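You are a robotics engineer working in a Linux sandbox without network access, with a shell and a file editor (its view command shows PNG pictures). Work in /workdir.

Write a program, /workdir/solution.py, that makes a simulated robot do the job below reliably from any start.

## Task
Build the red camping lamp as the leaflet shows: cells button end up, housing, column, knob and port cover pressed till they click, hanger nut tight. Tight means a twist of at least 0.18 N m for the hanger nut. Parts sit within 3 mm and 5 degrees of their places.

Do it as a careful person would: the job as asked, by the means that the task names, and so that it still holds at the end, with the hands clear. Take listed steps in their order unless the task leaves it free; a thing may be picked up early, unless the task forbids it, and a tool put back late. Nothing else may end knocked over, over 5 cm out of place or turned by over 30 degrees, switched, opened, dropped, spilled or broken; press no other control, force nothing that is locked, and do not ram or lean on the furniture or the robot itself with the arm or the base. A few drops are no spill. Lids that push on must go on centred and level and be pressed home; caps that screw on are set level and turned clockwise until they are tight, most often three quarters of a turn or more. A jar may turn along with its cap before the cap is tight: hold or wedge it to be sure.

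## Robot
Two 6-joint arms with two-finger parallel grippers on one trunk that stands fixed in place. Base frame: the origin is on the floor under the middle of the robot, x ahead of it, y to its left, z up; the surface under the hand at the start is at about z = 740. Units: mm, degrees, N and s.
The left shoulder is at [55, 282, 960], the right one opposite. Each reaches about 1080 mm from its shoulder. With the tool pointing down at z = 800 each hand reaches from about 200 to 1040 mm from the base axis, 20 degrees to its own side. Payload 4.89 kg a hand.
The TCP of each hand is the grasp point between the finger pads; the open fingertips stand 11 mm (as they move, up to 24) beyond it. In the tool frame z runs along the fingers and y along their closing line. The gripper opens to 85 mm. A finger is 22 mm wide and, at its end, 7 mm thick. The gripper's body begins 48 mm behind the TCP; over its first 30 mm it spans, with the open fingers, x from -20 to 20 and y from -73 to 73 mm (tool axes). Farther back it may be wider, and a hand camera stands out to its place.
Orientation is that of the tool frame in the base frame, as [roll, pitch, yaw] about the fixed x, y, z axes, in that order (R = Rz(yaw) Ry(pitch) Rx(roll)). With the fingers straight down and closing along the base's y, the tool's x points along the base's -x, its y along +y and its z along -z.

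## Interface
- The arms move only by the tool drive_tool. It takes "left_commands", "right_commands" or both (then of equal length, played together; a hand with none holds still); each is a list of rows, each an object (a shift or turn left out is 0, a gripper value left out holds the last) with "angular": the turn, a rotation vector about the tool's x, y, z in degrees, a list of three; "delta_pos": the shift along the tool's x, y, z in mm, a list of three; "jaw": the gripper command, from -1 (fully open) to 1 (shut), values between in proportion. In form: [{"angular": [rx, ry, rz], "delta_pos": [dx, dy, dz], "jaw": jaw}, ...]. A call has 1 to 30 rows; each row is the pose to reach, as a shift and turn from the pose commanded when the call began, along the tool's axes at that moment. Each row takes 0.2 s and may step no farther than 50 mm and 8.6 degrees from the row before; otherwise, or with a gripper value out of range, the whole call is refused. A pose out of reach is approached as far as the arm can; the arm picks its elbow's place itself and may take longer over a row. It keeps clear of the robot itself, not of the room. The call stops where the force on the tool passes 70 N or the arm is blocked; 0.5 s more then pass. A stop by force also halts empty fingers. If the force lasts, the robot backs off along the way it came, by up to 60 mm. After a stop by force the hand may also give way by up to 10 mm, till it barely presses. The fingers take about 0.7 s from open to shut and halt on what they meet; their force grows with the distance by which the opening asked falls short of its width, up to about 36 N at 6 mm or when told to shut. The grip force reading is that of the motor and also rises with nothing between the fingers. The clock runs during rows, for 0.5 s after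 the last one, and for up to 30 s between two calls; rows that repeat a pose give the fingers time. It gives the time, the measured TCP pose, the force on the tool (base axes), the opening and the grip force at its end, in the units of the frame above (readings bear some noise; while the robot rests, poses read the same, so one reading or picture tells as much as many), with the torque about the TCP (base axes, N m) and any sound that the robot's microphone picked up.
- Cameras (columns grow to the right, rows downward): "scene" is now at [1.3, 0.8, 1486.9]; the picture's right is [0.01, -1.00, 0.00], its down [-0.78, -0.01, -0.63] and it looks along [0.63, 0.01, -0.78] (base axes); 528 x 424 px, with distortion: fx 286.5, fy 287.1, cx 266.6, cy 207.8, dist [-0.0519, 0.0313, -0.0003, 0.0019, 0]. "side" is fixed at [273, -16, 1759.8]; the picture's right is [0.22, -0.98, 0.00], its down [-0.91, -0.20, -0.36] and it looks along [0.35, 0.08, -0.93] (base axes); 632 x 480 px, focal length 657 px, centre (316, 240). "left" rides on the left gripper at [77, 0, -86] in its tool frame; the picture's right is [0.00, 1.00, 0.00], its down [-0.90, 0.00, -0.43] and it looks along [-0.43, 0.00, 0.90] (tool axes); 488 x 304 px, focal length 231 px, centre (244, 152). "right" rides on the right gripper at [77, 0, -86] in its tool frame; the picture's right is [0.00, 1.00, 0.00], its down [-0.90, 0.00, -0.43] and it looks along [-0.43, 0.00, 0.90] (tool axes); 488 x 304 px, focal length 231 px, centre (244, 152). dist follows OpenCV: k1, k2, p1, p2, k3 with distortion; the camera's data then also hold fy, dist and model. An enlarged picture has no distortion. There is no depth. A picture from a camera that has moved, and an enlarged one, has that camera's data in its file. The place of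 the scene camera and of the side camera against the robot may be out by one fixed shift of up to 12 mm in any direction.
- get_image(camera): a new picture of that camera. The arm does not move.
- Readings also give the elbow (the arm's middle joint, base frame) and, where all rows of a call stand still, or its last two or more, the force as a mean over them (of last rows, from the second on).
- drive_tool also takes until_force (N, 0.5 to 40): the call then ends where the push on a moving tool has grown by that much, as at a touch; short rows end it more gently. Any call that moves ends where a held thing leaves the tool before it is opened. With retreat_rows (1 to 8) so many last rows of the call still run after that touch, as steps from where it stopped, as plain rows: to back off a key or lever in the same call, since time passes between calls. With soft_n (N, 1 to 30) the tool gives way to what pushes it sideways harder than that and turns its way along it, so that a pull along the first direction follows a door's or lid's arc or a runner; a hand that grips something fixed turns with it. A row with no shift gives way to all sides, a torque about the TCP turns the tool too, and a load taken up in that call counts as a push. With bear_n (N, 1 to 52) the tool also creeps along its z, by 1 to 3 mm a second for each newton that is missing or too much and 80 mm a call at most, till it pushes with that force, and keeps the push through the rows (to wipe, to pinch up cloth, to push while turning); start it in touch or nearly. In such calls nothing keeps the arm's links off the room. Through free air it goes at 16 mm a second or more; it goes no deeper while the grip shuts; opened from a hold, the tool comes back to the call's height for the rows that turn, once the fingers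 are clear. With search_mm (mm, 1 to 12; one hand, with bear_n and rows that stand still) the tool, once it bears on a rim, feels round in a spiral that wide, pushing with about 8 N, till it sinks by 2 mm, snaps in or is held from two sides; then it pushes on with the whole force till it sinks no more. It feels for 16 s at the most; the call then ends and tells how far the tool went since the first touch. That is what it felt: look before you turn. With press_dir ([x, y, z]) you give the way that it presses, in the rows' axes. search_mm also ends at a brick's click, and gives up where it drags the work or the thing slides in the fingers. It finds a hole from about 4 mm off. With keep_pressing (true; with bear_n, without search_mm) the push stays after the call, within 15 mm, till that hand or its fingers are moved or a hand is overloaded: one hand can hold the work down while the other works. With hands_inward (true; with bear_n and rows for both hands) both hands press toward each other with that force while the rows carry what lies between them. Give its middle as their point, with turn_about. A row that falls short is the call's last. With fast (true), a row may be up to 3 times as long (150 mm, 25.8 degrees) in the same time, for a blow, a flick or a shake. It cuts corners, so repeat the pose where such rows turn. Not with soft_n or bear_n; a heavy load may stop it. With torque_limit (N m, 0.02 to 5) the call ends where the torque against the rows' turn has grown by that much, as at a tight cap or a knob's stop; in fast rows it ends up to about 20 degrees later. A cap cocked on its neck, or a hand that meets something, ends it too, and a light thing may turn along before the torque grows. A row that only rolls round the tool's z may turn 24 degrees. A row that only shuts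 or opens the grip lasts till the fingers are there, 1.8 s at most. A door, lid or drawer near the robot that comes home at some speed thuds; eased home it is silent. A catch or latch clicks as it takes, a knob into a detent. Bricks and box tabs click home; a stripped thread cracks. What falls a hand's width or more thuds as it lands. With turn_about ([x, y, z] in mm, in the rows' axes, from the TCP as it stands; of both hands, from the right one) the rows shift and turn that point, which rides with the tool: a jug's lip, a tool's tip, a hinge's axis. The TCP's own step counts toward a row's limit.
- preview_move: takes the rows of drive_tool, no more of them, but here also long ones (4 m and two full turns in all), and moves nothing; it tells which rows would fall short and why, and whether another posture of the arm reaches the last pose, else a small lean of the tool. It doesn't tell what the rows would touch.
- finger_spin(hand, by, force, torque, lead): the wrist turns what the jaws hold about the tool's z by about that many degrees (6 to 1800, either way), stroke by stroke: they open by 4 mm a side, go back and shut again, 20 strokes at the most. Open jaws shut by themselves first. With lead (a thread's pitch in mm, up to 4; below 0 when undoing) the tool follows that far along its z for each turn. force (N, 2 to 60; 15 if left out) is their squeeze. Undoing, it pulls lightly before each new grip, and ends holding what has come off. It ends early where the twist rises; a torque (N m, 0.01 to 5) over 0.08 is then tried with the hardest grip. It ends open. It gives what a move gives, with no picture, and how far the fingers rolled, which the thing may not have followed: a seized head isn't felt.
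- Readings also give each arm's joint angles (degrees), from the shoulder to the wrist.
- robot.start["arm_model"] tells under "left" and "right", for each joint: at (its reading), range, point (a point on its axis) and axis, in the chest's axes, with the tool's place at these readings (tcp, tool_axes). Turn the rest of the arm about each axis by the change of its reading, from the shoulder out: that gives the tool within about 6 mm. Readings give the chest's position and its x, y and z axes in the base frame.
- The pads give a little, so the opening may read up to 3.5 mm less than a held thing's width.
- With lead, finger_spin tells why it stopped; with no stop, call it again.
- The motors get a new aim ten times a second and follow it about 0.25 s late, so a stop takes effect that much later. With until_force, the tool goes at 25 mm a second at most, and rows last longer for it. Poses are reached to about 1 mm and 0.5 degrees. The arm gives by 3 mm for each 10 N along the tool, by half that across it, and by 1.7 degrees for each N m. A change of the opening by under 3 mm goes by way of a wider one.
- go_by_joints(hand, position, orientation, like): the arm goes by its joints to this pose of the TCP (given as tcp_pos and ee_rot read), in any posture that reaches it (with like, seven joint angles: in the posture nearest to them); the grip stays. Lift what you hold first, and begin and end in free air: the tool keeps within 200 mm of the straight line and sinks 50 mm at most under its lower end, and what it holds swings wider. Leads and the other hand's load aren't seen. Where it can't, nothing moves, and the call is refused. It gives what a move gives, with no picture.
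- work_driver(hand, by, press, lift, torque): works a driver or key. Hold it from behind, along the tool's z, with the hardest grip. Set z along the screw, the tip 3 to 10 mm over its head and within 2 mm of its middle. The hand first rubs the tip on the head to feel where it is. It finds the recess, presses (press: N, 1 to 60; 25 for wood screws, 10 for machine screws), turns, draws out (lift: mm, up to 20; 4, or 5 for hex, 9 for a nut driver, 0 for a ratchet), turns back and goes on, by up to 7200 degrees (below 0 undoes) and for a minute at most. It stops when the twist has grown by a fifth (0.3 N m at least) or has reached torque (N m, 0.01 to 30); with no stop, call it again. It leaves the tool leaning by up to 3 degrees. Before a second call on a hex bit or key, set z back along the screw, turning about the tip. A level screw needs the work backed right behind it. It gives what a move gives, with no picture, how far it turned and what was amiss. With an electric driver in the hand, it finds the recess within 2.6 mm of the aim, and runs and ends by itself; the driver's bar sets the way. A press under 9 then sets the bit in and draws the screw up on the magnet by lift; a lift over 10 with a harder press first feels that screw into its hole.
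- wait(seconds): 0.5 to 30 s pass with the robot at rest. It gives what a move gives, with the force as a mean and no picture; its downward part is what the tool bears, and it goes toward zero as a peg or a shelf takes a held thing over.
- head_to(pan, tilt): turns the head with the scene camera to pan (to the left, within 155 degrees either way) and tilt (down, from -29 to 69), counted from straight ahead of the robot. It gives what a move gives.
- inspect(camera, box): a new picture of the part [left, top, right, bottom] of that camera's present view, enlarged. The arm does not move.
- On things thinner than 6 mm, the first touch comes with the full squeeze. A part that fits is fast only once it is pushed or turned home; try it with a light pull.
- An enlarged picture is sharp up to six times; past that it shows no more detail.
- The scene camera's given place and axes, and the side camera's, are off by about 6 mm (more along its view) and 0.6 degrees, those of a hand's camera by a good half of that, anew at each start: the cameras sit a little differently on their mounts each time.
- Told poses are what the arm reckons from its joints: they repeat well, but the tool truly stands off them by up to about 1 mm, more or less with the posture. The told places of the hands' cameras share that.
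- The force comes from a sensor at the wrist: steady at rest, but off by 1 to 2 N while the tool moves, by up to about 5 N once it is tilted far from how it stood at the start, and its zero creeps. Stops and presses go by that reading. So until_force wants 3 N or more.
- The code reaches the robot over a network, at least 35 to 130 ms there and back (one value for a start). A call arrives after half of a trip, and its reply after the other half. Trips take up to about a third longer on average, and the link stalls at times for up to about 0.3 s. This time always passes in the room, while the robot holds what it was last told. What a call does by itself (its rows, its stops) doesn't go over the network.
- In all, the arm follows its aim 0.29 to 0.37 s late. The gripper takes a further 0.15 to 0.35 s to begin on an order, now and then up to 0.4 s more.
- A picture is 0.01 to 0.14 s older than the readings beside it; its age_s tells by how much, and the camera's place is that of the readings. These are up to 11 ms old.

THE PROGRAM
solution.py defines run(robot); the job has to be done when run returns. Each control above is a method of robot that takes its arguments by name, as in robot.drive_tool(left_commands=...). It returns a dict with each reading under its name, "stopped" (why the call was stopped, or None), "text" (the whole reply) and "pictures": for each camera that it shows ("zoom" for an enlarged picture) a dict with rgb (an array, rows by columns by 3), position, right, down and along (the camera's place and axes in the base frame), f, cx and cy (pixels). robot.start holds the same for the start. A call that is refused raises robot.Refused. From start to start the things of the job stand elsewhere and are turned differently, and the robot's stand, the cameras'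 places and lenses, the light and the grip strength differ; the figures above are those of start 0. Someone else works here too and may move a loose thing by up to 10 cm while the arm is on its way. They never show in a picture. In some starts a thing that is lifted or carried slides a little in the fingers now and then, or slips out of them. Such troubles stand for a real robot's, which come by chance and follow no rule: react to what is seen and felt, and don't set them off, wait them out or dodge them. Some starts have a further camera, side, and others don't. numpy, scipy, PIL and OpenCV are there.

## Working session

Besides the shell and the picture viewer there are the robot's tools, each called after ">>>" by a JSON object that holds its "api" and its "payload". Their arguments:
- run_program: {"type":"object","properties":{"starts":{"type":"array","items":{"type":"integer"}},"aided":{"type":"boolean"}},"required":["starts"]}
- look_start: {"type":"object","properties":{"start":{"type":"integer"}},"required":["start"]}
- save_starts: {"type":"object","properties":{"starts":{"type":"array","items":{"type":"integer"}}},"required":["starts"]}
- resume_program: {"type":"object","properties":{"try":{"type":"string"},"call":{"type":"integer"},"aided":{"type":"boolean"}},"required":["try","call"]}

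Start 0 reads:
t: 0.0
left_tcp_pos: [573.4, 266.3, 1042.2]
left_ee_rot: [180.0, 0.0, 180.0]
left_wrist_force: [0.0, 0.0, 0.0]
left_moment: [0.0, 0.0, 0.0]
left_opening: 85.3
left_grasp_force: 0.0
left_joint angles: [2.2, 5.4, 0.0, 99.2, 104.6, 90.0, 2.2]
left_elbow: [98.9, 411.1, 1383.0]
right_tcp_pos: [597.6, -242.5, 1066.3]
right_ee_rot: [180.0, 0.0, 180.0]
right_wrist_force: [0.0, 0.0, 0.0]
right_moment: [0.0, 0.0, 0.0]
right_opening: 85.3
right_grasp_force: 0.0
right_joint angles: [4.6, 8.8, 0.0, 91.8, 100.6, 90.0, 4.6]
right_elbow: [123.9, -407.9, 1379.9]
chest position: [0.2, 0.0, 960.0]
chest axes: [[1.0, 0.0, 0.0], [0.0, 1.0, 0.0], [0.0, 0.0, 1.0]]
head pan, tilt: [0.5, 51.0]
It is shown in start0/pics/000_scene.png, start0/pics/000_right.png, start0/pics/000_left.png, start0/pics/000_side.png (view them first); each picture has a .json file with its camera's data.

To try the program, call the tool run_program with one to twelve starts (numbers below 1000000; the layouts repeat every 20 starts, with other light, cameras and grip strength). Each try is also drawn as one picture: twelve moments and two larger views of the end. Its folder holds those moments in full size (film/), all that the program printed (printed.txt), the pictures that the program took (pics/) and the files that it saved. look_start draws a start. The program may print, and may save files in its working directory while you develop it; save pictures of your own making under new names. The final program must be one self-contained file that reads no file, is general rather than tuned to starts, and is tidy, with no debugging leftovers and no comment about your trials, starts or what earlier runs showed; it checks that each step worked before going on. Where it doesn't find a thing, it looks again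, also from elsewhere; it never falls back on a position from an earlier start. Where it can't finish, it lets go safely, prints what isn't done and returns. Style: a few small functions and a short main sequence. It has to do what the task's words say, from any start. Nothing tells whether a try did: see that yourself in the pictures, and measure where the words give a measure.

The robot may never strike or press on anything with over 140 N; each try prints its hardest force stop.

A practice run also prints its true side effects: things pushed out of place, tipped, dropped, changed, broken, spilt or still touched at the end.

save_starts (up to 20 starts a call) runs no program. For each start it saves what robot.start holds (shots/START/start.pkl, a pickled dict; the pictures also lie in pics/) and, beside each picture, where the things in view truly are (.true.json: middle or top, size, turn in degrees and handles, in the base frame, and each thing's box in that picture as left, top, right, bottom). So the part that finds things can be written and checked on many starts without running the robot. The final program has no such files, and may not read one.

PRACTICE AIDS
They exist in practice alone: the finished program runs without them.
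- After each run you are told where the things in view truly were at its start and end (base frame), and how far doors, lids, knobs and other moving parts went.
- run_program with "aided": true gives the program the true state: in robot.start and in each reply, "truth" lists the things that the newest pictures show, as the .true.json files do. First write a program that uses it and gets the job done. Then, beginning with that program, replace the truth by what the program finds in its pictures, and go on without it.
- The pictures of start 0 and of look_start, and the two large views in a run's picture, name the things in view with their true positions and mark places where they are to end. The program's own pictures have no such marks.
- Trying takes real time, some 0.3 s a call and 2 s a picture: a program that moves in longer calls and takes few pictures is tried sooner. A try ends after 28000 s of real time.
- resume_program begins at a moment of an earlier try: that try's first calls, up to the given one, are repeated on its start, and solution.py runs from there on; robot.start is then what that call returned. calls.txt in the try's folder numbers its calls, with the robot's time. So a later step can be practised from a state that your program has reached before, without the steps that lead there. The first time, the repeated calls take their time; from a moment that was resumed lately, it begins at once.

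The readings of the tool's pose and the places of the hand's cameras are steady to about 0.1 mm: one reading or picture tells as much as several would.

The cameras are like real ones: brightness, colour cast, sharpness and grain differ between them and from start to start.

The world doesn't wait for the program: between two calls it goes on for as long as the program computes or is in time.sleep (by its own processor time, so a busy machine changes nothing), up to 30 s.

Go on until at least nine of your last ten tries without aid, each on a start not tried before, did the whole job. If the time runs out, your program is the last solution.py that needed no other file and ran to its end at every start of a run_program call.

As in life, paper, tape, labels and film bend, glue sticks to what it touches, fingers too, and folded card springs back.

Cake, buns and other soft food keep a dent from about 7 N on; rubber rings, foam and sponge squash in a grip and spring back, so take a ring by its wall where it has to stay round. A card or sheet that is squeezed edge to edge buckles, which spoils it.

```bash
cd /workdir; ls -laR . | head -50; for f in start0/pics/*.json; do echo $f; cat $f; echo; done; nproc; free -g; python3 -c "import cv2, scipy, numpy, sys; print(cv2.__version__, scipy.__version__, numpy.__version__, sys.version)"
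```

```text
.:
total 16
drwxr-xr-x  4 agent agent 4096 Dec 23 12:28 .
drwxr-xr-x 22 root  root  4096 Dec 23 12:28 ..
drwxr-xr-x  2 agent agent 4096 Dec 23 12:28 pics
drwxr-xr-x  3 agent agent 4096 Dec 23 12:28 start0

./pics:
total 8
drwxr-xr-x 2 agent agent 4096 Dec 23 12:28 .
drwxr-xr-x 4 agent agent 4096 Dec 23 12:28 ..

./start0:
total 12
drwxr-xr-x 3 agent agent 4096 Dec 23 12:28 .
drwxr-xr-x 4 agent agent 4096 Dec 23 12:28 ..
drwxr-xr-x 2 agent agent 4096 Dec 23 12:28 pics

./start0/pics:
total 1272
drwxr-xr-x 2 agent agent   4096 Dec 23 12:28 .
drwxr-xr-x 3 agent agent   4096 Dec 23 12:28 ..
-rw-r--r-- 1 agent agent    192 Jan  1  1970 000_left.json
-rw-r--r-- 1 agent agent 243888 Jan  1  1970 000_left.png
-rw-r--r-- 1 agent agent    194 Jan  1  1970 000_right.json
-rw-r--r-- 1 agent agent 195107 Jan  1  1970 000_right.png
-rw-r--r-- 1 agent agent    268 Jan  1  1970 000_scene.json
-rw-r--r-- 1 agent agent 338479 Jan  1  1970 000_scene.png
-rw-r--r-- 1 agent agent    196 Jan  1  1970 000_side.json
-rw-r--r-- 1 agent agent 495444 Jan  1  1970 000_side.png
start0/pics/000_left.json
{"position": [497.8, 265.3, 1128.6], "right": [0.0003, 1.0, -0.0005], "down": [0.9019, -0.0, 0.4318], "along": [0.4318, -0.0006, -0.9019], "f": 231.0, "cx": 244.0, "cy": 152.0, "age_s": 0.026}
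start0/pics/000_right.json
{"position": [521.3, -242.2, 1152.4], "right": [0.0008, 1.0, -0.0007], "down": [0.902, -0.0004, 0.4316], "along": [0.4316, -0.0009, -0.902], "f": 231.0, "cx": 244.0, "cy": 152.0, "age_s": 0.031}
start0/pics/000_scene.json
{"position": [1.3, 0.8, 1486.9], "right": [0.0083, -1.0, 0.0], "down": [-0.7772, -0.0065, -0.6293], "along": [0.6293, 0.0052, -0.7772], "f": 286.5, "cx": 266.6, "cy": 207.8, "fy": 287.1, "dist": [-0.0519, 0.0313, -0.0003, 0.0019, 0], "model": "radial", "age_s": 0.029}
start0/pics/000_side.json
{"position": [273.0, -16.0, 1759.8], "right": [0.2153, -0.9765, 0.0], "down": [-0.9099, -0.2006, -0.3632], "along": [0.3547, 0.0782, -0.9317], "f": 657.2, "cx": 316.0, "cy": 240.0, "age_s": 0.105}
2
               total        used        free      shared  buff/cache   available
Mem:               3           0           3           0           0           3
Swap:              0           0           0
4.12.0 1.16.1 2.3.5 3.13.15 (main, Aug  5 2026, 12:25:43) [GCC 15.3.0]
```

View /workdir/start0/pics/000_scene.png

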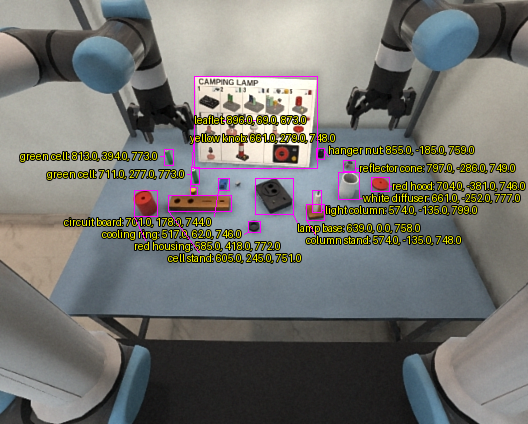

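View /workdir/start0/pics/000_right.png

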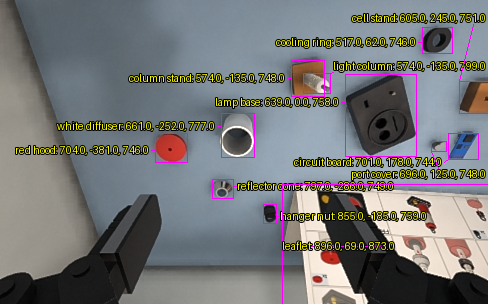

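View /workdir/start0/pics/000_left.png

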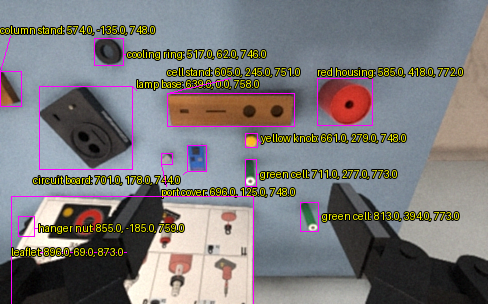

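View /workdir/start0/pics/000_side.png

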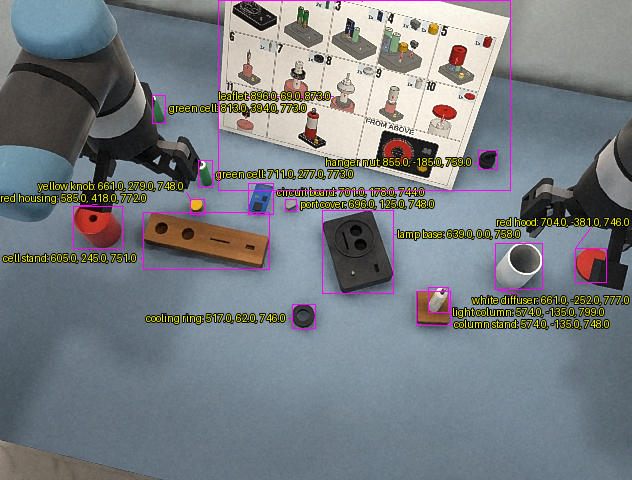

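>>> {"api": "save_starts", "payload": {"starts": [0,1,2,3,4,5,6,7,8,9,10,11,12,13,14,15,16,17,18,19]}}

```text
shots/0: start.pkl, pics/000_scene.true.json, pics/000_right.true.json, pics/000_left.true.json, pics/000_side.true.json
shots/1: start.pkl, pics/000_scene.true.json, pics/000_right.true.json, pics/000_left.true.json, pics/000_side.true.json
shots/2: start.pkl, pics/000_scene.true.json, pics/000_right.true.json, pics/000_left.true.json, pics/000_side.true.json
shots/3: start.pkl, pics/000_scene.true.json, pics/000_right.true.json, pics/000_left.true.json, pics/000_side.true.json
shots/4: start.pkl, pics/000_scene.true.json, pics/000_right.true.json, pics/000_left.true.json, pics/000_side.true.json
shots/5: start.pkl, pics/000_scene.true.json, pics/000_right.true.json, pics/000_left.true.json, pics/000_side.true.json
shots/6: start.pkl, pics/000_scene.true.json, pics/000_right.true.json, pics/000_left.true.json, pics/000_side.true.json
shots/7: start.pkl, pics/000_scene.true.json, pics/000_right.true.json, pics/000_left.true.json, pics/000_side.true.json
shots/8: start.pkl, pics/000_scene.true.json, pics/000_right.true.json, pics/000_left.true.json, pics/000_side.true.json
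shots/9: start.pkl, pics/000_scene.true.json, pics/000_right.true.json, pics/000_left.true.json, pics/000_side.true.json
shots/10: start.pkl, pics/000_scene.true.json, pics/000_right.true.json, pics/000_left.true.json, pics/000_side.true.json
shots/11: start.pkl, pics/000_scene.true.json, pics/000_right.true.json, pics/000_left.true.json, pics/000_side.true.json
shots/12: start.pkl, pics/000_scene.true.json, pics/000_right.true.json, pics/000_left.true.json, pics/000_side.true.json
shots/13: start.pkl, pics/000_scene.true.json, pics/000_right.true.json, pics/000_left.true.json, pics/000_side.true.json
shots/14: start.pkl, pics/000_scene.true.json, pics/000_right.true.json, pics/000_left.true.json, pics/000_side.true.json
shots/15: start.pkl, pics/000_scene.true.json, pics/000_right.true.json, pics/000_left.true.json, pics/000_side.true.json
shots/16: start.pkl, pics/000_scene.true.json, pics/000_right.true.json, pics/000_left.true.json, pics/000_side.true.json
shots/17: start.pkl, pics/000_scene.true.json, pics/000_right.true.json, pics/000_left.true.json, pics/000_side.true.json
shots/18: start.pkl, pics/000_scene.true.json, pics/000_right.true.json, pics/000_left.true.json, pics/000_side.true.json
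shots/19: start.pkl, pics/000_scene.true.json, pics/000_right.true.json, pics/000_left.true.json, pics/000_side.true.json
```

```bash
cd /workdir; ls -R shots | head -40; cat shots/0/pics/*scene.true.json
```

```text
shots:
0
1
10
11
12
13
14
15
16
17
18
19
2
3
4
5
6
7
8
9

shots/0:
pics
start.pkl

shots/0/pics:
000_left.json
000_left.png
000_left.true.json
000_right.json
000_right.png
000_right.true.json
000_scene.json
000_scene.png
000_scene.true.json
000_side.json
000_side.png
000_side.true.json

{"time_s": 0.0, "things": [{"name": "lamp base", "centre": [639.0, 0.0, 758.0], "size": [120.0, 86.0, 36.0], "yaw": -152.0, "tilt": 0, "foot_top_z": [740.0, 776.0], "box": [255, 178, 293, 214]}, {"name": "green cell", "centre": [813.0, 394.0, 773.0], "size": [18.0, 18.0, 66.0], "yaw": -39.0, "tilt": 0, "foot_top_z": [740.0, 806.0], "box": [164, 149, 173, 165]}, {"name": "green cell", "centre": [711.0, 277.0, 773.0], "size": [18.0, 18.0, 66.0], "yaw": 140.0, "tilt": 0, "foot_top_z": [740.0, 806.0], "box": [191, 167, 199, 184]}, {"name": "circuit board", "centre": [701.0, 178.0, 744.0], "size": [30.0, 10.0, 56.0], "yaw": -91.0, "tilt": 84, "foot_top_z": [736.0, 752.0], "box": [218, 178, 229, 190]}, {"name": "cooling ring", "centre": [517.0, 62.0, 746.0], "size": [36.0, 36.0, 12.0], "yaw": 0.0, "tilt": 0, "foot_top_z": [740.0, 752.0], "box": [248, 221, 260, 232]}, {"name": "reflector cone", "centre": [797.0, -286.0, 749.0], "size": [42.0, 42.0, 19.0], "yaw": -136.0, "tilt": 0, "foot_top_z": [740.0, 759.0], "box": [343, 160, 355, 171]}, {"name": "white diffuser", "centre": [661.0, -252.0, 777.0], "size": [52.0, 52.0, 74.0], "yaw": -47.0, "tilt": 0, "foot_top_z": [740.0, 814.0], "box": [338, 172, 359, 199]}, {"name": "red hood", "centre": [704.0, -381.0, 746.0], "size": [58.0, 58.0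, 12.0], "yaw": 93.0, "tilt": 0, "foot_top_z": [740.0, 752.0], "box": [371, 177, 389, 191]}, {"name": "red housing", "centre": [585.0, 418.0, 772.0], "size": [58.0, 58.0, 65.0], "yaw": -70.0, "tilt": 0, "foot_top_z": [740.0, 805.0], "box": [134, 190, 157, 216]}, {"name": "yellow knob", "centre": [661.0, 279.0, 748.0], "size": [21.0, 21.0, 16.0], "yaw": 146.0, "tilt": 0, "foot_top_z": [740.0, 756.0], "box": [190, 187, 197, 195]}, {"name": "port cover", "centre": [696.0, 125.0, 748.0], "size": [18.0, 12.0, 17.0], "yaw": 131.0, "tilt": 0, "foot_top_z": [740.0, 757.0]}, {"name": "light column", "centre": [574.0, -135.0, 799.0], "size": [18.0, 18.0, 105.0], "yaw": -80.0, "tilt": 0, "foot_top_z": [747.0, 852.0], "box": [312, 190, 321, 212]}, {"name": "hanger nut", "centre": [855.0, -185.0, 759.0], "size": [28.0, 28.0, 38.0], "yaw": 112.0, "tilt": 0, "foot_top_z": [740.0, 777.0], "box": [316, 148, 324, 159]}, {"name": "cell stand", "centre": [605.0, 245.0, 751.0], "size": [200.0, 50.0, 22.0], "yaw": -90.0, "tilt": 0, "foot_top_z": [740.0, 762.0], "box": [168, 195, 231, 211]}, {"name": "column stand", "centre": [574.0, -135.0, 748.0], "size": [50.0, 50.0, 16.0], "yaw": -80.0, "tilt": 0, "foot_top_z": [740.0, 756.0], "box": [306, 204, 324, 220]}, {"name": "leaflet", "centre": [896.0, 69.0, 873.0], "size": [420.0, 193.0, 265.0], "yaw": -94.0, "tilt": 0, "foot_top_z": [740.0, 1005.0], "box": [194, 76, 317, 168]}]}
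```

```bash
cd /workdir; cat > show.py <<'E'
import json,glob,sys
for s in range(20):
    th={}
    for f in sorted(glob.glob(f'shots/{s}/pics/*.true.json')):
        for t in json.load(open(f))['things']:
            th[(t['name'],tuple(t['centre']))]=t
    print('start',s)
    for k in sorted(th):
        t=th[k]; print('   ',t['name'].ljust(16),t['centre'],t['size'],t['yaw'],t['tilt'],t['foot_top_z'],{a:b for a,b in t.items() if a not in('name','centre','size','yaw','tilt','foot_top_z','box')} or '')
E
python3 show.py | head -130
python3 -c "
import pickle
d=pickle.load(open('shots/0/start.pkl','rb'))
for k,v in d.items():
    if k=='pictures':
        print({c:{a:(b if a!='rgb' else b.shape) for a,b in p.items()} for c,p in v.items()})
    else: print(k,repr(v))
"
```

```text
start 0
    cell stand       [605.0, 245.0, 751.0] [200.0, 50.0, 22.0] -90.0 0 [740.0, 762.0] 
    circuit board    [701.0, 178.0, 744.0] [30.0, 10.0, 56.0] -91.0 84 [736.0, 752.0] 
    column stand     [574.0, -135.0, 748.0] [50.0, 50.0, 16.0] -80.0 0 [740.0, 756.0] 
    cooling ring     [517.0, 62.0, 746.0] [36.0, 36.0, 12.0] 0.0 0 [740.0, 752.0] 
    green cell       [711.0, 277.0, 773.0] [18.0, 18.0, 66.0] 140.0 0 [740.0, 806.0] 
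    green cell       [813.0, 394.0, 773.0] [18.0, 18.0, 66.0] -39.0 0 [740.0, 806.0] 
    hanger nut       [855.0, -185.0, 759.0] [28.0, 28.0, 38.0] 112.0 0 [740.0, 777.0] 
    lamp base        [639.0, 0.0, 758.0] [120.0, 86.0, 36.0] -152.0 0 [740.0, 776.0] 
    leaflet          [896.0, 69.0, 873.0] [420.0, 193.0, 265.0] -94.0 0 [740.0, 1005.0] 
    light column     [574.0, -135.0, 799.0] [18.0, 18.0, 105.0] -80.0 0 [747.0, 852.0] 
    port cover       [696.0, 125.0, 748.0] [18.0, 12.0, 17.0] 131.0 0 [740.0, 757.0] 
    red hood         [704.0, -381.0, 746.0] [58.0, 58.0, 12.0] 93.0 0 [740.0, 752.0] 
    red housing      [585.0, 418.0, 772.0] [58.0, 58.0, 65.0] -70.0 0 [740.0, 805.0] 
    reflector cone   [797.0, -286.0, 749.0] [42.0, 42.0, 19.0] -136.0 0 [740.0, 759.0] 
    white diffuser   [661.0, -252.0, 777.0] [52.0, 52.0, 74.0] -47.0 0 [740.0, 814.0] 
    yellow knob      [661.0, 279.0, 748.0] [21.0, 21.0, 16.0] 146.0 0 [740.0, 756.0] 
start 1
    cell stand       [655.0, 195.0, 751.0] [200.0, 50.0, 22.0] -90.0 0 [740.0, 762.0] 
    circuit board    [802.0, 13.0, 744.0] [30.0, 10.0, 56.0] -145.0 84 [736.0, 752.0] 
    column stand     [552.0, -159.0, 748.0] [50.0, 50.0, 16.0] -87.0 0 [740.0, 756.0] 
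    cooling ring     [911.0, -302.0, 746.0] [36.0, 36.0, 12.0] 98.0 0 [740.0, 752.0] 
    green cell       [544.0, 342.0, 773.0] [18.0, 18.0, 66.0] 150.0 0 [740.0, 806.0] 
    green cell       [711.0, 116.0, 773.0] [18.0, 18.0, 66.0] -160.0 0 [740.0, 806.0] 
    hanger nut       [722.0, -194.0, 759.0] [28.0, 28.0, 38.0] 97.0 0 [740.0, 777.0] 
    lamp base        [683.0, -24.0, 758.0] [120.0, 86.0, 36.0] -93.0 0 [740.0, 776.0] 
    light column     [552.0, -159.0, 799.0] [18.0, 18.0, 105.0] -87.0 0 [747.0, 852.0] 
    port cover       [794.0, 180.0, 748.0] [18.0, 12.0, 17.0] 153.0 0 [740.0, 757.0] 
    red hood         [574.0, -70.0, 746.0] [58.0, 58.0, 12.0] 57.0 0 [740.0, 752.0] 
    red housing      [759.0, 390.0, 772.0] [58.0, 58.0, 65.0] -128.0 0 [740.0, 805.0] 
    reflector cone   [633.0, -188.0, 749.0] [42.0, 42.0, 19.0] -118.0 0 [740.0, 759.0] 
    white diffuser   [677.0, -446.0, 777.0] [52.0, 52.0, 74.0] 151.0 0 [740.0, 814.0] 
    yellow knob      [794.0, 97.0, 748.0] [21.0, 21.0, 16.0] -123.0 0 [740.0, 756.0] 
start 2
    cell stand       [605.0, 145.0, 751.0] [200.0, 50.0, 22.0] -90.0 0 [740.0, 762.0] 
    circuit board    [654.0, 346.0, 744.0] [30.0, 10.0, 56.0] -89.0 84 [736.0, 752.0] 
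    column stand     [620.0, -227.0, 748.0] [50.0, 50.0, 16.0] -92.0 0 [740.0, 756.0] 
    cooling ring     [676.0, -399.0, 746.0] [36.0, 36.0, 12.0] 84.0 0 [740.0, 752.0] 
    green cell       [468.0, 88.0, 773.0] [18.0, 18.0, 66.0] -165.0 0 [740.0, 806.0] 
    green cell       [477.0, 344.0, 773.0] [18.0, 18.0, 66.0] 152.0 0 [740.0, 806.0] 
    hanger nut       [718.0, -327.0, 759.0] [28.0, 28.0, 38.0] 44.0 0 [740.0, 777.0] 
    lamp base        [637.0, -56.0, 758.0] [120.0, 86.0, 36.0] 1.0 0 [740.0, 776.0] 
    leaflet          [901.0, -59.0, 873.0] [420.0, 193.0, 265.0] -92.0 0 [740.0, 1005.0] 
    light column     [620.0, -227.0, 799.0] [18.0, 18.0, 105.0] -92.0 0 [747.0, 852.0] 
    port cover       [644.0, -168.0, 748.0] [18.0, 12.0, 17.0] 2.0 0 [740.0, 757.0] 
    red hood         [523.0, -152.0, 746.0] [58.0, 58.0, 12.0] 72.0 0 [740.0, 752.0] 
    red housing      [876.0, 236.0, 772.0] [58.0, 58.0, 65.0] -148.0 0 [740.0, 805.0] 
    reflector cone   [731.0, -478.0, 749.0] [42.0, 42.0, 19.0] 26.0 0 [740.0, 759.0] 
    white diffuser   [702.0, -240.0, 777.0] [52.0, 52.0, 74.0] -164.0 0 [740.0, 814.0] 
    yellow knob      [511.0, 10.0, 748.0] [21.0, 21.0, 16.0] -81.0 0 [740.0, 756.0] 
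start 3
    cell stand       [655.0, 145.0, 751.0] [200.0, 50.0, 22.0] -90.0 0 [740.0, 762.0] 
    circuit board    [770.0, -24.0, 744.0] [30.0, 10.0, 56.0] -108.0 84 [736.0, 752.0] 
    column stand     [594.0, -134.0, 748.0] [50.0, 50.0, 16.0] -107.0 0 [740.0, 756.0] 
    cooling ring     [770.0, -256.0, 746.0] [36.0, 36.0, 12.0] 38.0 0 [740.0, 752.0] 
    green cell       [698.0, 5.0, 773.0] [18.0, 18.0, 66.0] 163.0 0 [740.0, 806.0] 
    green cell       [706.0, -44.0, 773.0] [18.0, 18.0, 66.0] 62.0 0 [740.0, 806.0] 
    hanger nut       [575.0, -298.0, 759.0] [28.0, 28.0, 38.0] 160.0 0 [740.0, 777.0] 
    lamp base        [530.0, -25.0, 758.0] [120.0, 86.0, 36.0] -175.0 0 [740.0, 776.0] 
    leaflet          [951.0, -60.0, 873.0] [420.0, 193.0, 265.0] -96.0 0 [740.0, 1005.0] 
    light column     [594.0, -134.0, 799.0] [18.0, 18.0, 105.0] -107.0 0 [747.0, 852.0] 
    port cover       [776.0, -168.0, 748.0] [18.0, 12.0, 17.0] -91.0 0 [740.0, 757.0] 
    red hood         [693.0, -406.0, 746.0] [58.0, 58.0, 12.0] 34.0 0 [740.0, 752.0] 
    red housing      [538.0, 298.0, 772.0] [58.0, 58.0, 65.0] -57.0 0 [740.0, 805.0] 
    reflector cone   [691.0, -504.0, 749.0] [42.0, 42.0, 19.0] 172.0 0 [740.0, 759.0] 
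    white diffuser   [667.0, -248.0, 777.0] [52.0, 52.0, 74.0] -7.0 0 [740.0, 814.0] 
    yellow knob      [792.0, 54.0, 748.0] [21.0, 21.0, 16.0] 60.0 0 [740.0, 756.0] 
start 4
    cell stand       [605.0, 195.0, 751.0] [200.0, 50.0, 22.0] -90.0 0 [740.0, 762.0] 
    circuit board    [482.0, 269.0, 744.0] [30.0, 10.0, 56.0] 122.0 84 [736.0, 752.0] 
    column stand     [474.0, -80.0, 748.0] [50.0, 50.0, 16.0] -97.0 0 [740.0, 756.0] 
    cooling ring     [591.0, -497.0, 746.0] [36.0, 36.0, 12.0] 155.0 0 [740.0, 752.0] 
    green cell       [665.0, 170.0, 773.0] [18.0, 18.0, 66.0] 95.0 0 [740.0, 806.0] 
    green cell       [766.0, 76.0, 773.0] [18.0, 18.0, 66.0] 27.0 0 [740.0, 806.0] 
    hanger nut       [465.0, -404.0, 759.0] [28.0, 28.0, 38.0] -9.0 0 [740.0, 777.0] 
    lamp base        [651.0, -8.0, 758.0] [120.0, 86.0, 36.0] -85.0 0 [740.0, 776.0] 
    leaflet          [908.0, 1.0, 873.0] [420.0, 193.0, 265.0] -87.0 0 [740.0, 1005.0] 
    light column     [474.0, -80.0, 799.0] [18.0, 18.0, 105.0] -97.0 0 [747.0, 852.0] 
    port cover       [505.0, 27.0, 748.0] [18.0, 12.0, 17.0] 6.0 0 [740.0, 757.0] 
    red hood         [688.0, -285.0, 746.0] [58.0, 58.0, 12.0] 143.0 0 [740.0, 752.0] 
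    red housing      [678.0, 266.0, 772.0] [58.0, 58.0, 65.0] 5.0 0 [740.0, 805.0] 
    reflector cone   [698.0, -386.0, 749.0] [42.0, 42.0, 19.0] 10.0 0 [740.0, 759.0] 
    white diffuser   [564.0, -224.0, 777.0] [52.0, 52.0, 74.0] 56.0 0 [740.0, 814.0] 
    yellow knob      [572.0, -62.0, 748.0] [21.0, 21.0, 16.0] -147.0 0 [740.0, 756.0] 
start 5
    cell stand       [605.0, 245.0, 751.0] [200.0, 50.0, 22.0] -90.0 0 [740.0, 762.0] 
    circuit board    [762.0, -5.0, 744.0] [30.0, 10.0, 56.0] 12.0 84 [736.0, 752.0] 
    column stand     [597.0, 7.0, 748.0] [50.0, 50.0, 16.0] -57.0 0 [740.0, 756.0] 
    cooling ring     [678.0, -57.0, 746.0] [36.0, 36.0, 12.0] 124.0 0 [740.0, 752.0] 
    green cell       [579.0, 359.0, 773.0] [18.0, 18.0, 66.0] -82.0 0 [740.0, 806.0] 
    green cell       [673.0, 148.0, 773.0] [18.0, 18.0, 66.0] -44.0 0 [740.0, 806.0] 
    hanger nut       [579.0, -405.0, 759.0] [28.0, 28.0, 38.0] 112.0 0 [740.0, 777.0] 
    lamp base        [562.0, -237.0, 758.0] [120.0, 86.0, 36.0] 154.0 0 [740.0, 776.0] 
    leaflet          [909.0, -27.0, 873.0] [420.0, 193.0, 265.0] -91.0 0 [740.0, 1005.0] 
    light column     [597.0, 7.0, 799.0] [18.0, 18.0, 105.0] -57.0 0 [747.0, 852.0] 
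    port cover       [674.0, -135.0, 748.0] [18.0, 12.0, 17.0] 131.0 0 [740.0, 757.0] 
    red hood         [566.0, -123.0, 746.0] [58.0, 58.0, 12.0] -100.0 0 [740.0, 752.0] 
    red housing      [480.0, 386.0, 772.0] [58.0, 58.0, 65.0] -146.0 0 [740.0, 805.0] 
    reflector cone   [473.0, 47.0, 749.0] [42.0, 42.0, 19.0] 169.0 0 [740.0, 759.0] 
    white diffuser   [645.0, -454.0, 777.0] [52.0, 52.0, 74.0] 177.0 0 [740.0, 814.0] 
    yellow knob      [677.0, 41.0, 748.0] [21.0, 21.0, 16.0] -114.0 0 [740.0, 756.0] 
start 6
    cell stand       [655.0, 195.0, 751.0] [200.0, 50.0, 22.0] -90.0 0 [740.0, 762.0] 
    circuit board    [780.0, 118.0, 744.0] [30.0, 10.0, 56.0] 153.0 84 [736.0, 752.0] 
    column stand     [664.0, -170.0, 748.0] [50.0, 50.0, 16.0] -111.0 0 [740.0, 756.0] 
    cooling ring     [617.0, -287.0, 746.0] [36.0, 36.0, 12.0] 47.0 0 [740.0, 752.0] 
    green cell       [685.0, 62.0, 773.0] [18.0, 18.0, 66.0] 38.0 0 [740.0, 806.0] 
    green cell       [734.0, 245.0, 773.0] [18.0, 18.0, 66.0] -125.0 0 [740.0, 806.0] 
    hanger nut       [758.0, -415.0, 759.0] [28.0, 28.0, 38.0] -108.0 0 [740.0, 777.0] 
    lamp base        [660.0, -35.0, 758.0] [120.0, 86.0, 36.0] -90.0 0 [740.0, 776.0] 
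    light column     [664.0, -170.0, 799.0] [18.0, 18.0, 105.0] -111.0 0 [747.0, 852.0] 
    port cover       [731.0, 15.0, 748.0] [18.0, 12.0, 17.0] -170.0 0 [740.0, 757.0] 
    red hood         [783.0, -196.0, 746.0] [58.0, 58.0, 12.0] 54.0 0 [740.0, 752.0] 
    red housing      [851.0, 351.0, 772.0] [58.0, 58.0, 65.0] -103.0 0 [740.0, 805.0] 
    reflector cone   [881.0, -328.0, 749.0] [42.0, 42.0, 19.0] 7.0 0 [740.0, 759.0] 
    white diffuser   [768.0, -59.0, 777.0] [52.0, 52.0, 74.0] 111.0 0 [740.0, 814.0] 
    yellow knob      [577.0, 59.0, 748.0] [21.0, 21.0, 16.0] -10.0 0 [740.0, 756.0] 
start 7
    cell stand       [605.0, 145.0, 751.0] [200.0, 50.0, 22.0] -90.0 0 [740.0, 762.0] 
    circuit board    [733.0, -42.0, 744.0] [30.0, 10.0, 56.0] 56.0 84 [736.0, 752.0] 
    column stand     [635.0, -232.0, 748.0] [50.0, 50.0, 16.0] -112.0 0 [740.0, 756.0] 
    cooling ring     [681.0, -529.0, 746.0] [36.0, 36.0, 12.0] -158.0 0 [740.0, 752.0] 
    green cell       [640.0, -129.0, 773.0] [18.0, 18.0, 66.0] 89.0 0 [740.0, 806.0] 
    green cell       [640.0, 354.0, 773.0] [18.0, 18.0, 66.0] 119.0 0 [740.0, 806.0] 
    hanger nut       [665.0, -304.0, 759.0] [28.0, 28.0, 38.0] -72.0 0 [740.0, 777.0] 
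    lamp base        [582.0, -44.0, 758.0] [120.0, 86.0, 36.0] -1.0 0 [740.0, 776.0] 
    leaflet          [891.0, -47.0, 873.0] [420.0, 193.0, 265.0] -87.0 0 [740.0, 1005.0] 
    light column     [635.0, -232.0, 799.0] [18.0, 18.0, 105.0] -112.0 0 [747.0, 852.0] 
    port cover       [678.0, -70.0, 748.0] [18.0, 12.0, 17.0] 18.0 0 [740.0, 757.0] 
    red hood         [796.0, -347.0, 746.0] [58.0, 58.0, 12.0] -108.0 0 [740.0, 752.0] 
stopped None
text 't: 0.0\nleft_tcp_pos: [573.4, 266.3, 1042.2]\nleft_ee_rot: [180.0, 0.0, 180.0]\nleft_wrist_force: [0.0, 0.0, 0.0]\nleft_moment: [0.0, 0.0, 0.0]\nleft_opening: 85.3\nleft_grasp_force: 0.0\nleft_joint angles: [2.2, 5.4, 0.0, 99.2, 104.6, 90.0, 2.2]\nleft_elbow: [98.9, 411.1, 1383.0]\nright_tcp_pos: [597.6, -242.5, 1066.3]\nright_ee_rot: [180.0, 0.0, 180.0]\nright_wrist_force: [0.0, 0.0, 0.0]\nright_moment: [0.0, 0.0, 0.0]\nright_opening: 85.3\nright_grasp_force: 0.0\nright_joint angles: [4.6, 8.8, 0.0, 91.8, 100.6, 90.0, 4.6]\nright_elbow: [123.9, -407.9, 1379.9]\nchest position: [0.2, 0.0, 960.0]\nchest axes: [[1.0, 0.0, 0.0], [0.0, 1.0, 0.0], [0.0, 0.0, 1.0]]\nhead pan, tilt: [0.5, 51.0]'
t 0.0
left_tcp_pos [573.4, 266.3, 1042.2]
left_ee_rot [180.0, 0.0, 180.0]
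left_wrist_force [0.0, 0.0, 0.0]
left_moment [0.0, 0.0, 0.0]
left_opening 85.3
left_grasp_force 0.0
left_joint angles [2.2, 5.4, 0.0, 99.2, 104.6, 90.0, 2.2]
left_elbow [98.9, 411.1, 1383.0]
right_tcp_pos [597.6, -242.5, 1066.3]
right_ee_rot [180.0, 0.0, 180.0]
right_wrist_force [0.0, 0.0, 0.0]
right_moment [0.0, 0.0, 0.0]
right_opening 85.3
right_grasp_force 0.0
right_joint angles [4.6, 8.8, 0.0, 91.8, 100.6, 90.0, 4.6]
right_elbow [123.9, -407.9, 1379.9]
chest position [0.2, 0.0, 960.0]
chest axes [[1.0, 0.0, 0.0], [0.0, 1.0, 0.0], [0.0, 0.0, 1.0]]
head pan, tilt [0.5, 51.0]
{'scene': {'position': array([1.3000e+00, 8.0000e-01, 1.4869e+03]), 'right': array([ 0.0083, -1.    ,  0.    ]), 'down': array([-0.7772, -0.0065, -0.6293]), 'along': array([ 0.6293,  0.0052, -0.7772]), 'f': 286.5, 'cx': 266.6, 'cy': 207.8, 'fy': 287.1, 'dist': array([-0.0519,  0.0313, -0.0003,  0.0019,  0.    ]), 'model': 'radial', 'age_s': 0.029, 'rgb': (424, 528, 3)}, 'right': {'position': array([ 521.3, -242.2, 1152.4]), 'right': array([ 8.e-04,  1.e+00, -7.e-04]), 'down': array([ 9.020e-01, -4.000e-04,  4.316e-01]), 'along': array([ 4.316e-01, -9.000e-04, -9.020e-01]), 'f': 231.0, 'cx': 244.0, 'cy': 152.0, 'age_s': 0.031, 'rgb': (304, 488, 3)}, 'left': {'position': array([ 497.8,  265.3, 1128.6]), 'right': array([ 3.e-04,  1.e+00, -5.e-04]), 'down': array([ 0.9019, -0.    ,  0.4318]), 'along': array([ 4.318e-01, -6.000e-04, -9.019e-01]), 'f': 231.0, 'cx': 244.0, 'cy': 152.0, 'age_s': 0.026, 'rgb': (304, 488, 3)}, 'side': {'position': array([ 273. ,  -16. , 1759.8]), 'right': array([ 0.2153, -0.9765,  0.    ]), 'down': array([-0.9099, -0.2006, -0.3632]), 'along': array([ 0.3547,  0.0782, -0.9317]), 'f': 657.2, 'cx': 316.0, 'cy': 240.0, 'age_s': 0.105, 'rgb': (480, 632, 3)}}
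arm_model {'left': {'at': [2.19, 5.36, 0.0, 99.24, 104.62, 89.97, 2.23], 'range': [[-170.0, 170.0], [-95.0, 112.0], [0.0, 0.0], [2.0, 164.0], [-66.0, 273.0], [-170.0, 170.0], [-175.0, 175.0]], 'point': [[60.0, 420.0, 0.0], [54.7, 282.1, 0.0], [54.7, 282.1, 0.0], [99.4, 411.5, 423.1], [478.5, 397.0, 324.3], [473.6, 270.1, 324.3], [573.6, 266.2, 224.4]], 'axis': [[0.0, 0.0, -1.0], [0.0382, 0.9993, 0.0], [0.0, 0.0, 0.0], [0.0382, 0.9993, 0.0], [-0.0382, -0.9993, 0.0], [0.9993, -0.0382, 0.0004], [-0.0003, 0.0005, 1.0]], 'slides': [False, False, False, False, False, False, False], 'tcp': [573.6, 266.1, 82.3], 'tool_axes': [[-1.0, -0.0007, -0.0003], [-0.0007, 1.0, -0.0005], [0.0003, -0.0005, -1.0]]}, 'right': {'at': [4.61, 8.75, 0.0, 91.82, 100.57, 90.03, 4.59], 'range': [[-170.0, 170.0], [-95.0, 112.0], [0.0, 0.0], [2.0, 164.0], [-66.0, 273.0], [-170.0, 170.0], [-175.0, 175.0]], 'point': [[60.0, -420.0, 0.0], [48.9, -282.4, 0.0], [48.9, -282.4, 0.0], [123.9, -407.8, 420.1], [508.0, -376.9, 348.2], [497.8, -250.3, 348.2], [597.5, -242.3, 248.2]], 'axis': [[0.0, 0.0, 1.0], [-0.0804, 0.9968, 0.0], [0.0, 0.0, 0.0], [-0.0804, 0.9968, 0.0], [0.0804, -0.9968, 0.0], [-0.9968, -0.0804, 0.0], [0.0001, -0.0006, -1.0]], 'slides': [False, False, False, False, False, False, False], 'tcp': [597.5, -242.4, 106.1], 'tool_axes': [[-1.0, -0.0003, -0.0001], [-0.0003, 1.0, -0.0006], [0.0001, -0.0006, -1.0]]}}Traceback (most recent call last):
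  File "/workdir/show.py", line 9, in <module>
    t=th[k]; print('   ',t['name'].ljust(16),t['centre'],t['size'],t['yaw'],t['tilt'],t['foot_top_z'],{a:b for a,b in t.items() if a not in('name','centre','size','yaw','tilt','foot_top_z','box')} or '')
             ~~~~~^^^^^^^^^^^^^^^^^^^^^^^^^^^^^^^^^^^^^^^^^^^^^^^^^^^^^^^^^^^^^^^^^^^^^^^^^^^^^^^^^^^^^^^^^^^^^^^^^^^^^^^^^^^^^^^^^^^^^^^^^^^^^^^^^^^^^^^^^^^^^^^^^^^^^^^^^^^^^^^^^^^^^^^^^^^^^^^^^^^^^^^^^
BrokenPipeError: [Errno 32] Broken pipe
```

```bash
cd /workdir; python3 -c "
from PIL import Image
ims=[Image.open(f'shots/{s}/pics/000_scene.png').crop((84,50,444,290)).resize((480,320),Image.LANCZOS) for s in range(20)]
W=Image.new('RGB',(480*4,320*5))
for i,im in enumerate(ims): W.paste(im,((i%4)*480,(i//4)*320))
W.save('pics/all_scene.png')
"
```

```text
(no output)
```

View /workdir/pics/all_scene.png

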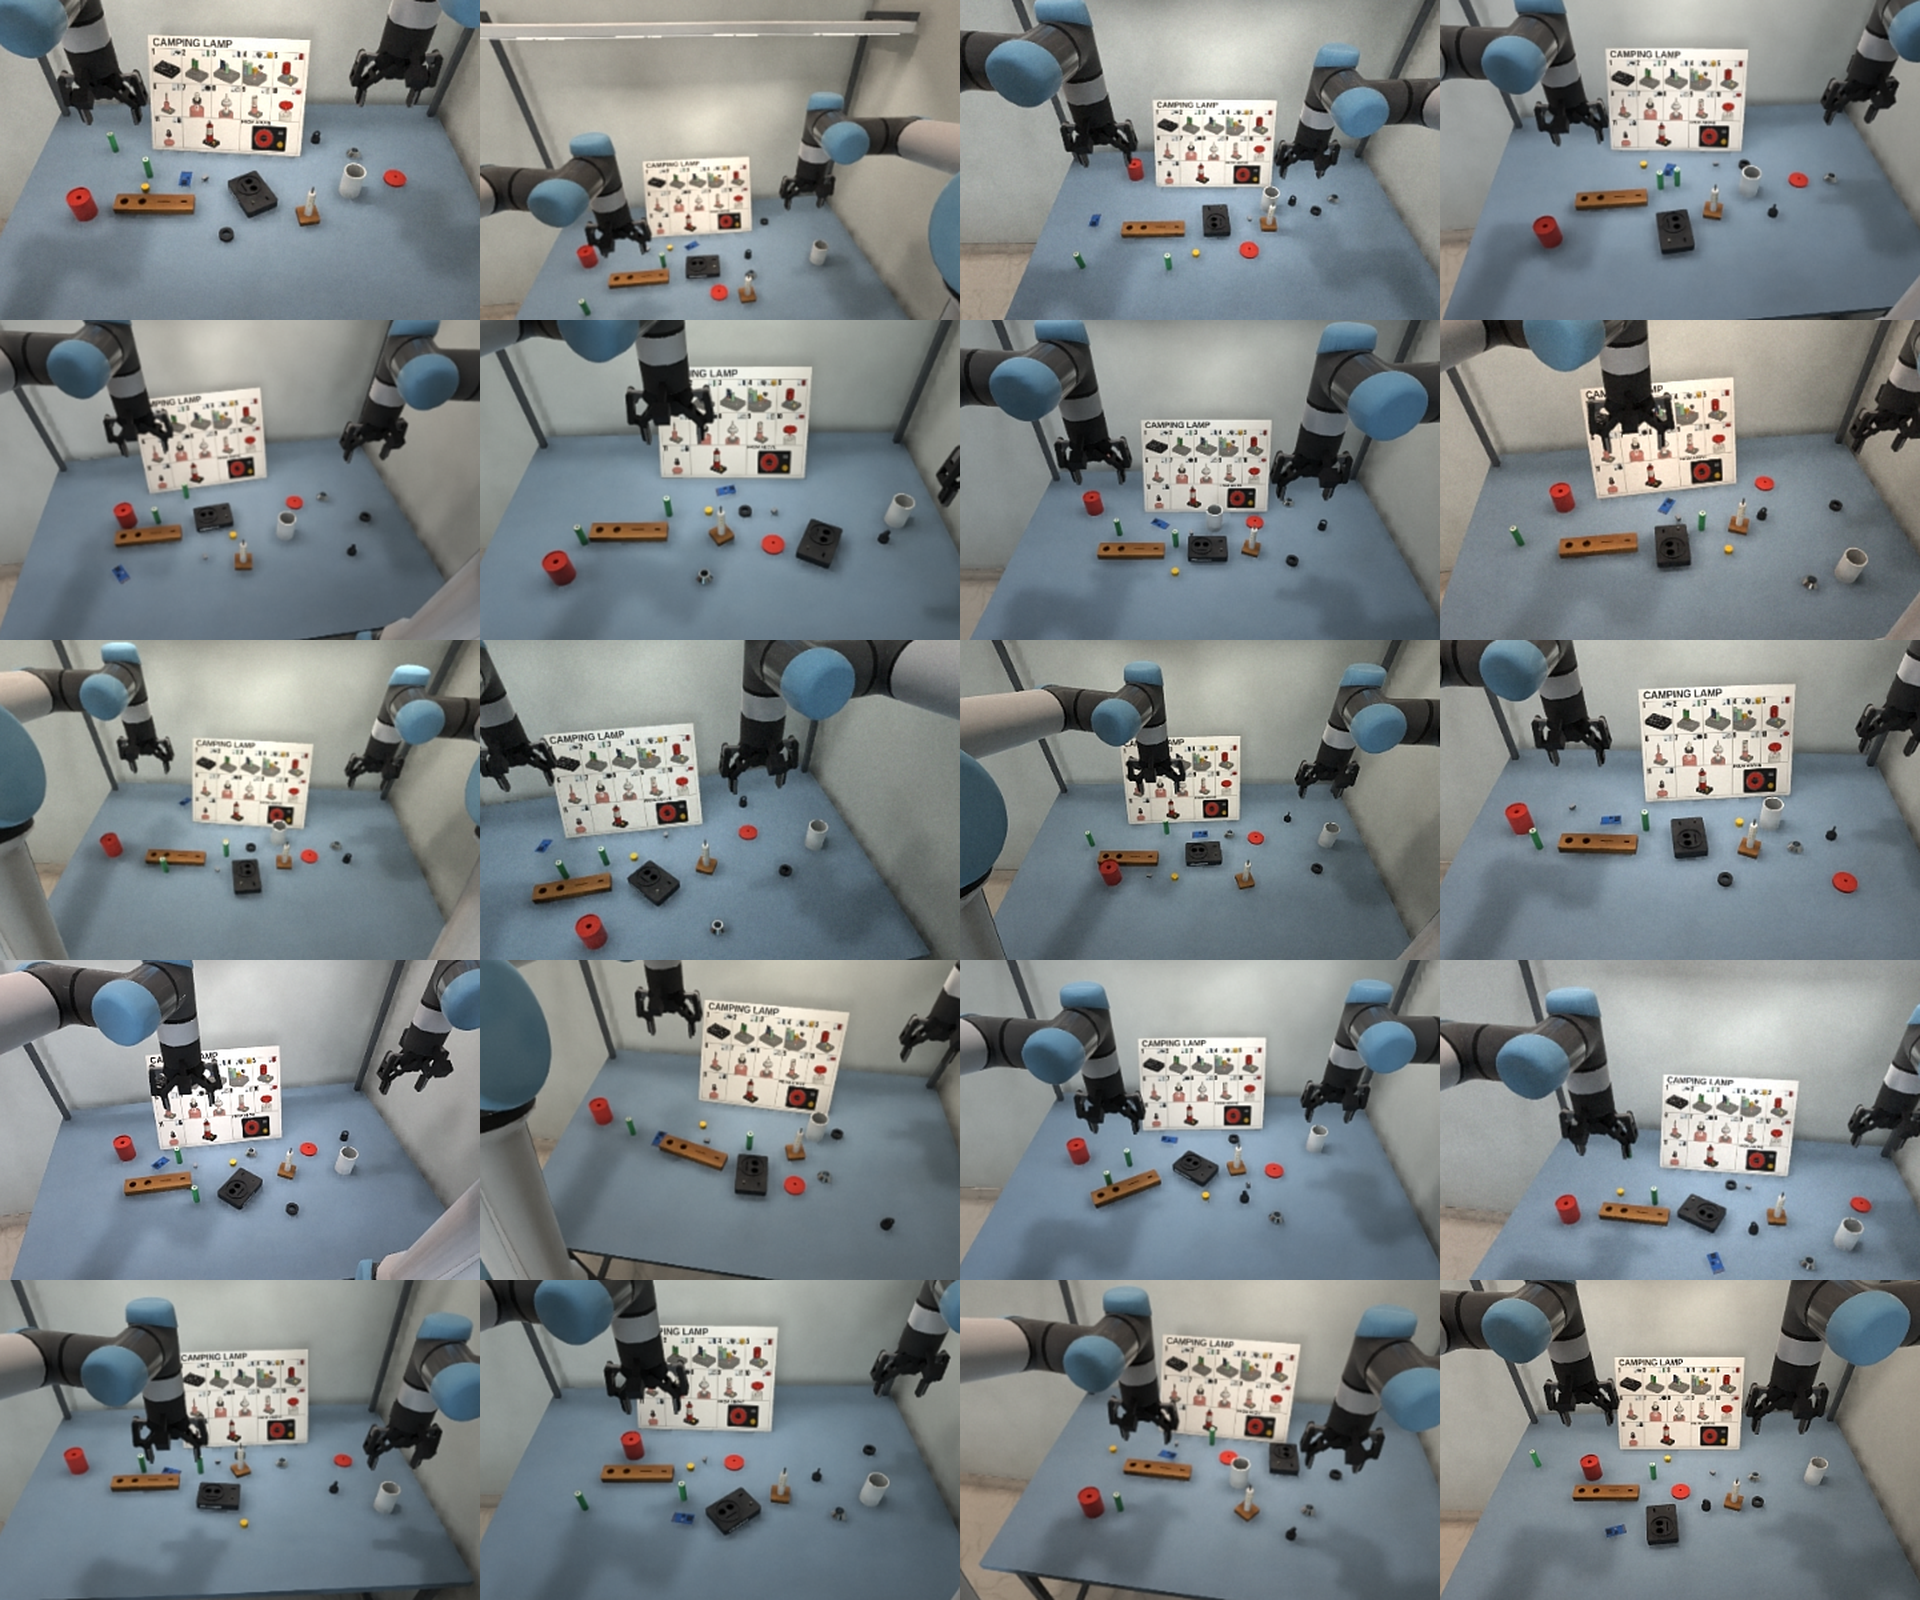

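```bash
cd /workdir; cat > solution.py <<'E'
import numpy as np
from PIL import Image
def run(robot):
    print([m for m in dir(robot) if not m.startswith('_')])
    r = robot.inspect(camera='scene', box=[190,72,322,172])
    print({k:v for k,v in r.items() if k!='pictures'})
    print({k:(v if k!='rgb' else v.shape) for k,v in r['pictures']['zoom'].items()})
    Image.fromarray(r['pictures']['zoom']['rgb']).save('leaf_all.png')
    for i,b in enumerate([[192,80,262,130],[252,80,322,130],[192,108,262,168],[252,108,322,168]]):
        r = robot.inspect(camera='scene', box=b)
        Image.fromarray(r['pictures']['zoom']['rgb']).save(f'leaf_{i}.png')
    r = robot.inspect(camera='side', box=[218,0,512,192])
    print({k:(v if k!='rgb' else v.shape) for k,v in r['pictures']['zoom'].items()})
    Image.fromarray(r['pictures']['zoom']['rgb']).save('leaf_side.png')
    r = robot.inspect(camera='left', box=[30,80,140,175])
    print({k:(v if k!='rgb' else v.shape) for k,v in r['pictures']['zoom'].items()})
    r = robot.inspect(camera='left', box=[150,130,230,190])
    print({k:(v if k!='rgb' else v.shape) for k,v in r['pictures']['zoom'].items()})
    print(robot.start.get('truth'))
E
python3 - <<'E'
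import json,glob
import numpy as np
D={}
for s in range(20):
    th={}
    for f in sorted(glob.glob(f'/workdir/shots/{s}/pics/*.true.json')):
        for t in json.load(open(f))['things']:
            th[(t['name'],tuple(t['centre']))]=t
    for t in th.values(): D.setdefault(t['name'],[]).append((s,t))
for n,l in D.items():
    c=np.array([t['centre'] for s,t in l])
    print(n,len(l),c.min(0),c.max(0),set(tuple(t['size']) for s,t in l),set(t['tilt'] for s,t in l))
    if n in('lamp base','leaflet','circuit board'): print([(s,t['centre'][:2],t['yaw']) for s,t in l])
E
ls shots/*/pics/000_side.png | wc -l
```

```text
lamp base 20 [ 509. -237.  758.] [805.  69. 758.] {(120.0, 86.0, 36.0)} {0}
[(0, [639.0, 0.0], -152.0), (1, [683.0, -24.0], -93.0), (2, [637.0, -56.0], 1.0), (3, [530.0, -25.0], -175.0), (4, [651.0, -8.0], -85.0), (5, [562.0, -237.0], 154.0), (6, [660.0, -35.0], -90.0), (7, [582.0, -44.0], -1.0), (8, [538.0, 4.0], -172.0), (9, [575.0, 32.0], -142.0), (10, [624.0, -7.0], -86.0), (11, [683.0, 12.0], 8.0), (12, [546.0, -98.0], -45.0), (13, [509.0, 18.0], -177.0), (14, [716.0, 41.0], -124.0), (15, [631.0, 52.0], 67.0), (16, [737.0, 26.0], -96.0), (17, [525.0, -21.0], -53.0), (18, [805.0, -127.0], -178.0), (19, [536.0, 69.0], 5.0)]
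green cell 40 [ 468. -129.  773.] [867. 502. 773.] {(18.0, 18.0, 66.0)} {0}
circuit board 20 [478. -42. 744.] [911. 346. 744.] {(30.0, 10.0, 56.0)} {84}
[(0, [701.0, 178.0], -91.0), (1, [802.0, 13.0], -145.0), (2, [654.0, 346.0], -89.0), (3, [770.0, -24.0], -108.0), (4, [482.0, 269.0], 122.0), (5, [762.0, -5.0], 12.0), (6, [780.0, 118.0], 153.0), (7, [733.0, -42.0], 56.0), (8, [911.0, 270.0], -119.0), (9, [793.0, 346.0], -109.0), (10, [724.0, 5.0], 1.0), (11, [749.0, 229.0], 2.0), (12, [696.0, 141.0], -135.0), (13, [605.0, 307.0], 80.0), (14, [856.0, 137.0], 178.0), (15, [478.0, 3.0], 114.0), (16, [858.0, 174.0], 165.0), (17, [508.0, 108.0], -12.0), (18, [782.0, 232.0], -18.0), (19, [520.0, 199.0], -159.0)]
cooling ring 20 [ 454. -529.  746.] [926.  62. 746.] {(36.0, 36.0, 12.0)} {0}
reflector cone 20 [ 411. -504.  749.] [881.  47. 749.] {(42.0, 42.0, 19.0)} {0}
white diffuser 20 [ 455. -466.  777.] [837.   3. 777.] {(52.0, 52.0, 74.0)} {0}
red hood 20 [ 497. -417.  746.] [889.  41. 746.] {(58.0, 58.0, 12.0)} {0}
red housing 20 [448. 185. 772.] [889. 507. 772.] {(58.0, 58.0, 65.0)} {0}
yellow knob 20 [ 511. -187.  748.] [807. 407. 748.] {(21.0, 21.0, 16.0)} {0}
port cover 20 [ 505. -168.  746.] [893. 344. 748.] {(18.0, 12.0, 17.0)} {0, 90, 180}
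light column 20 [ 474. -256.  799.] [854.   7. 799.] {(18.0, 18.0, 105.0)} {0}
hanger nut 20 [ 411. -494.  759.] [855. -59. 759.] {(28.0, 28.0, 38.0)} {0}
cell stand 20 [565. 145. 751.] [805. 245. 751.] {(200.0, 50.0, 22.0)} {0}
column stand 20 [ 474. -256.  748.] [854.   7. 748.] {(50.0, 50.0, 16.0)} {0}
leaflet 11 [847. -70. 873.] [951.  71. 873.] {(420.0, 193.0, 265.0)} {0}
[(0, [896.0, 69.0], -94.0), (2, [901.0, -59.0], -92.0), (3, [951.0, -60.0], -96.0), (4, [908.0, 1.0], -87.0), (5, [909.0, -27.0], -91.0), (7, [891.0, -47.0], -87.0), (8, [878.0, 5.0], -92.0), (9, [890.0, 65.0], -94.0), (10, [885.0, 71.0], -87.0), (12, [847.0, -70.0], -91.0), (13, [880.0, 8.0], -91.0)]
20
```

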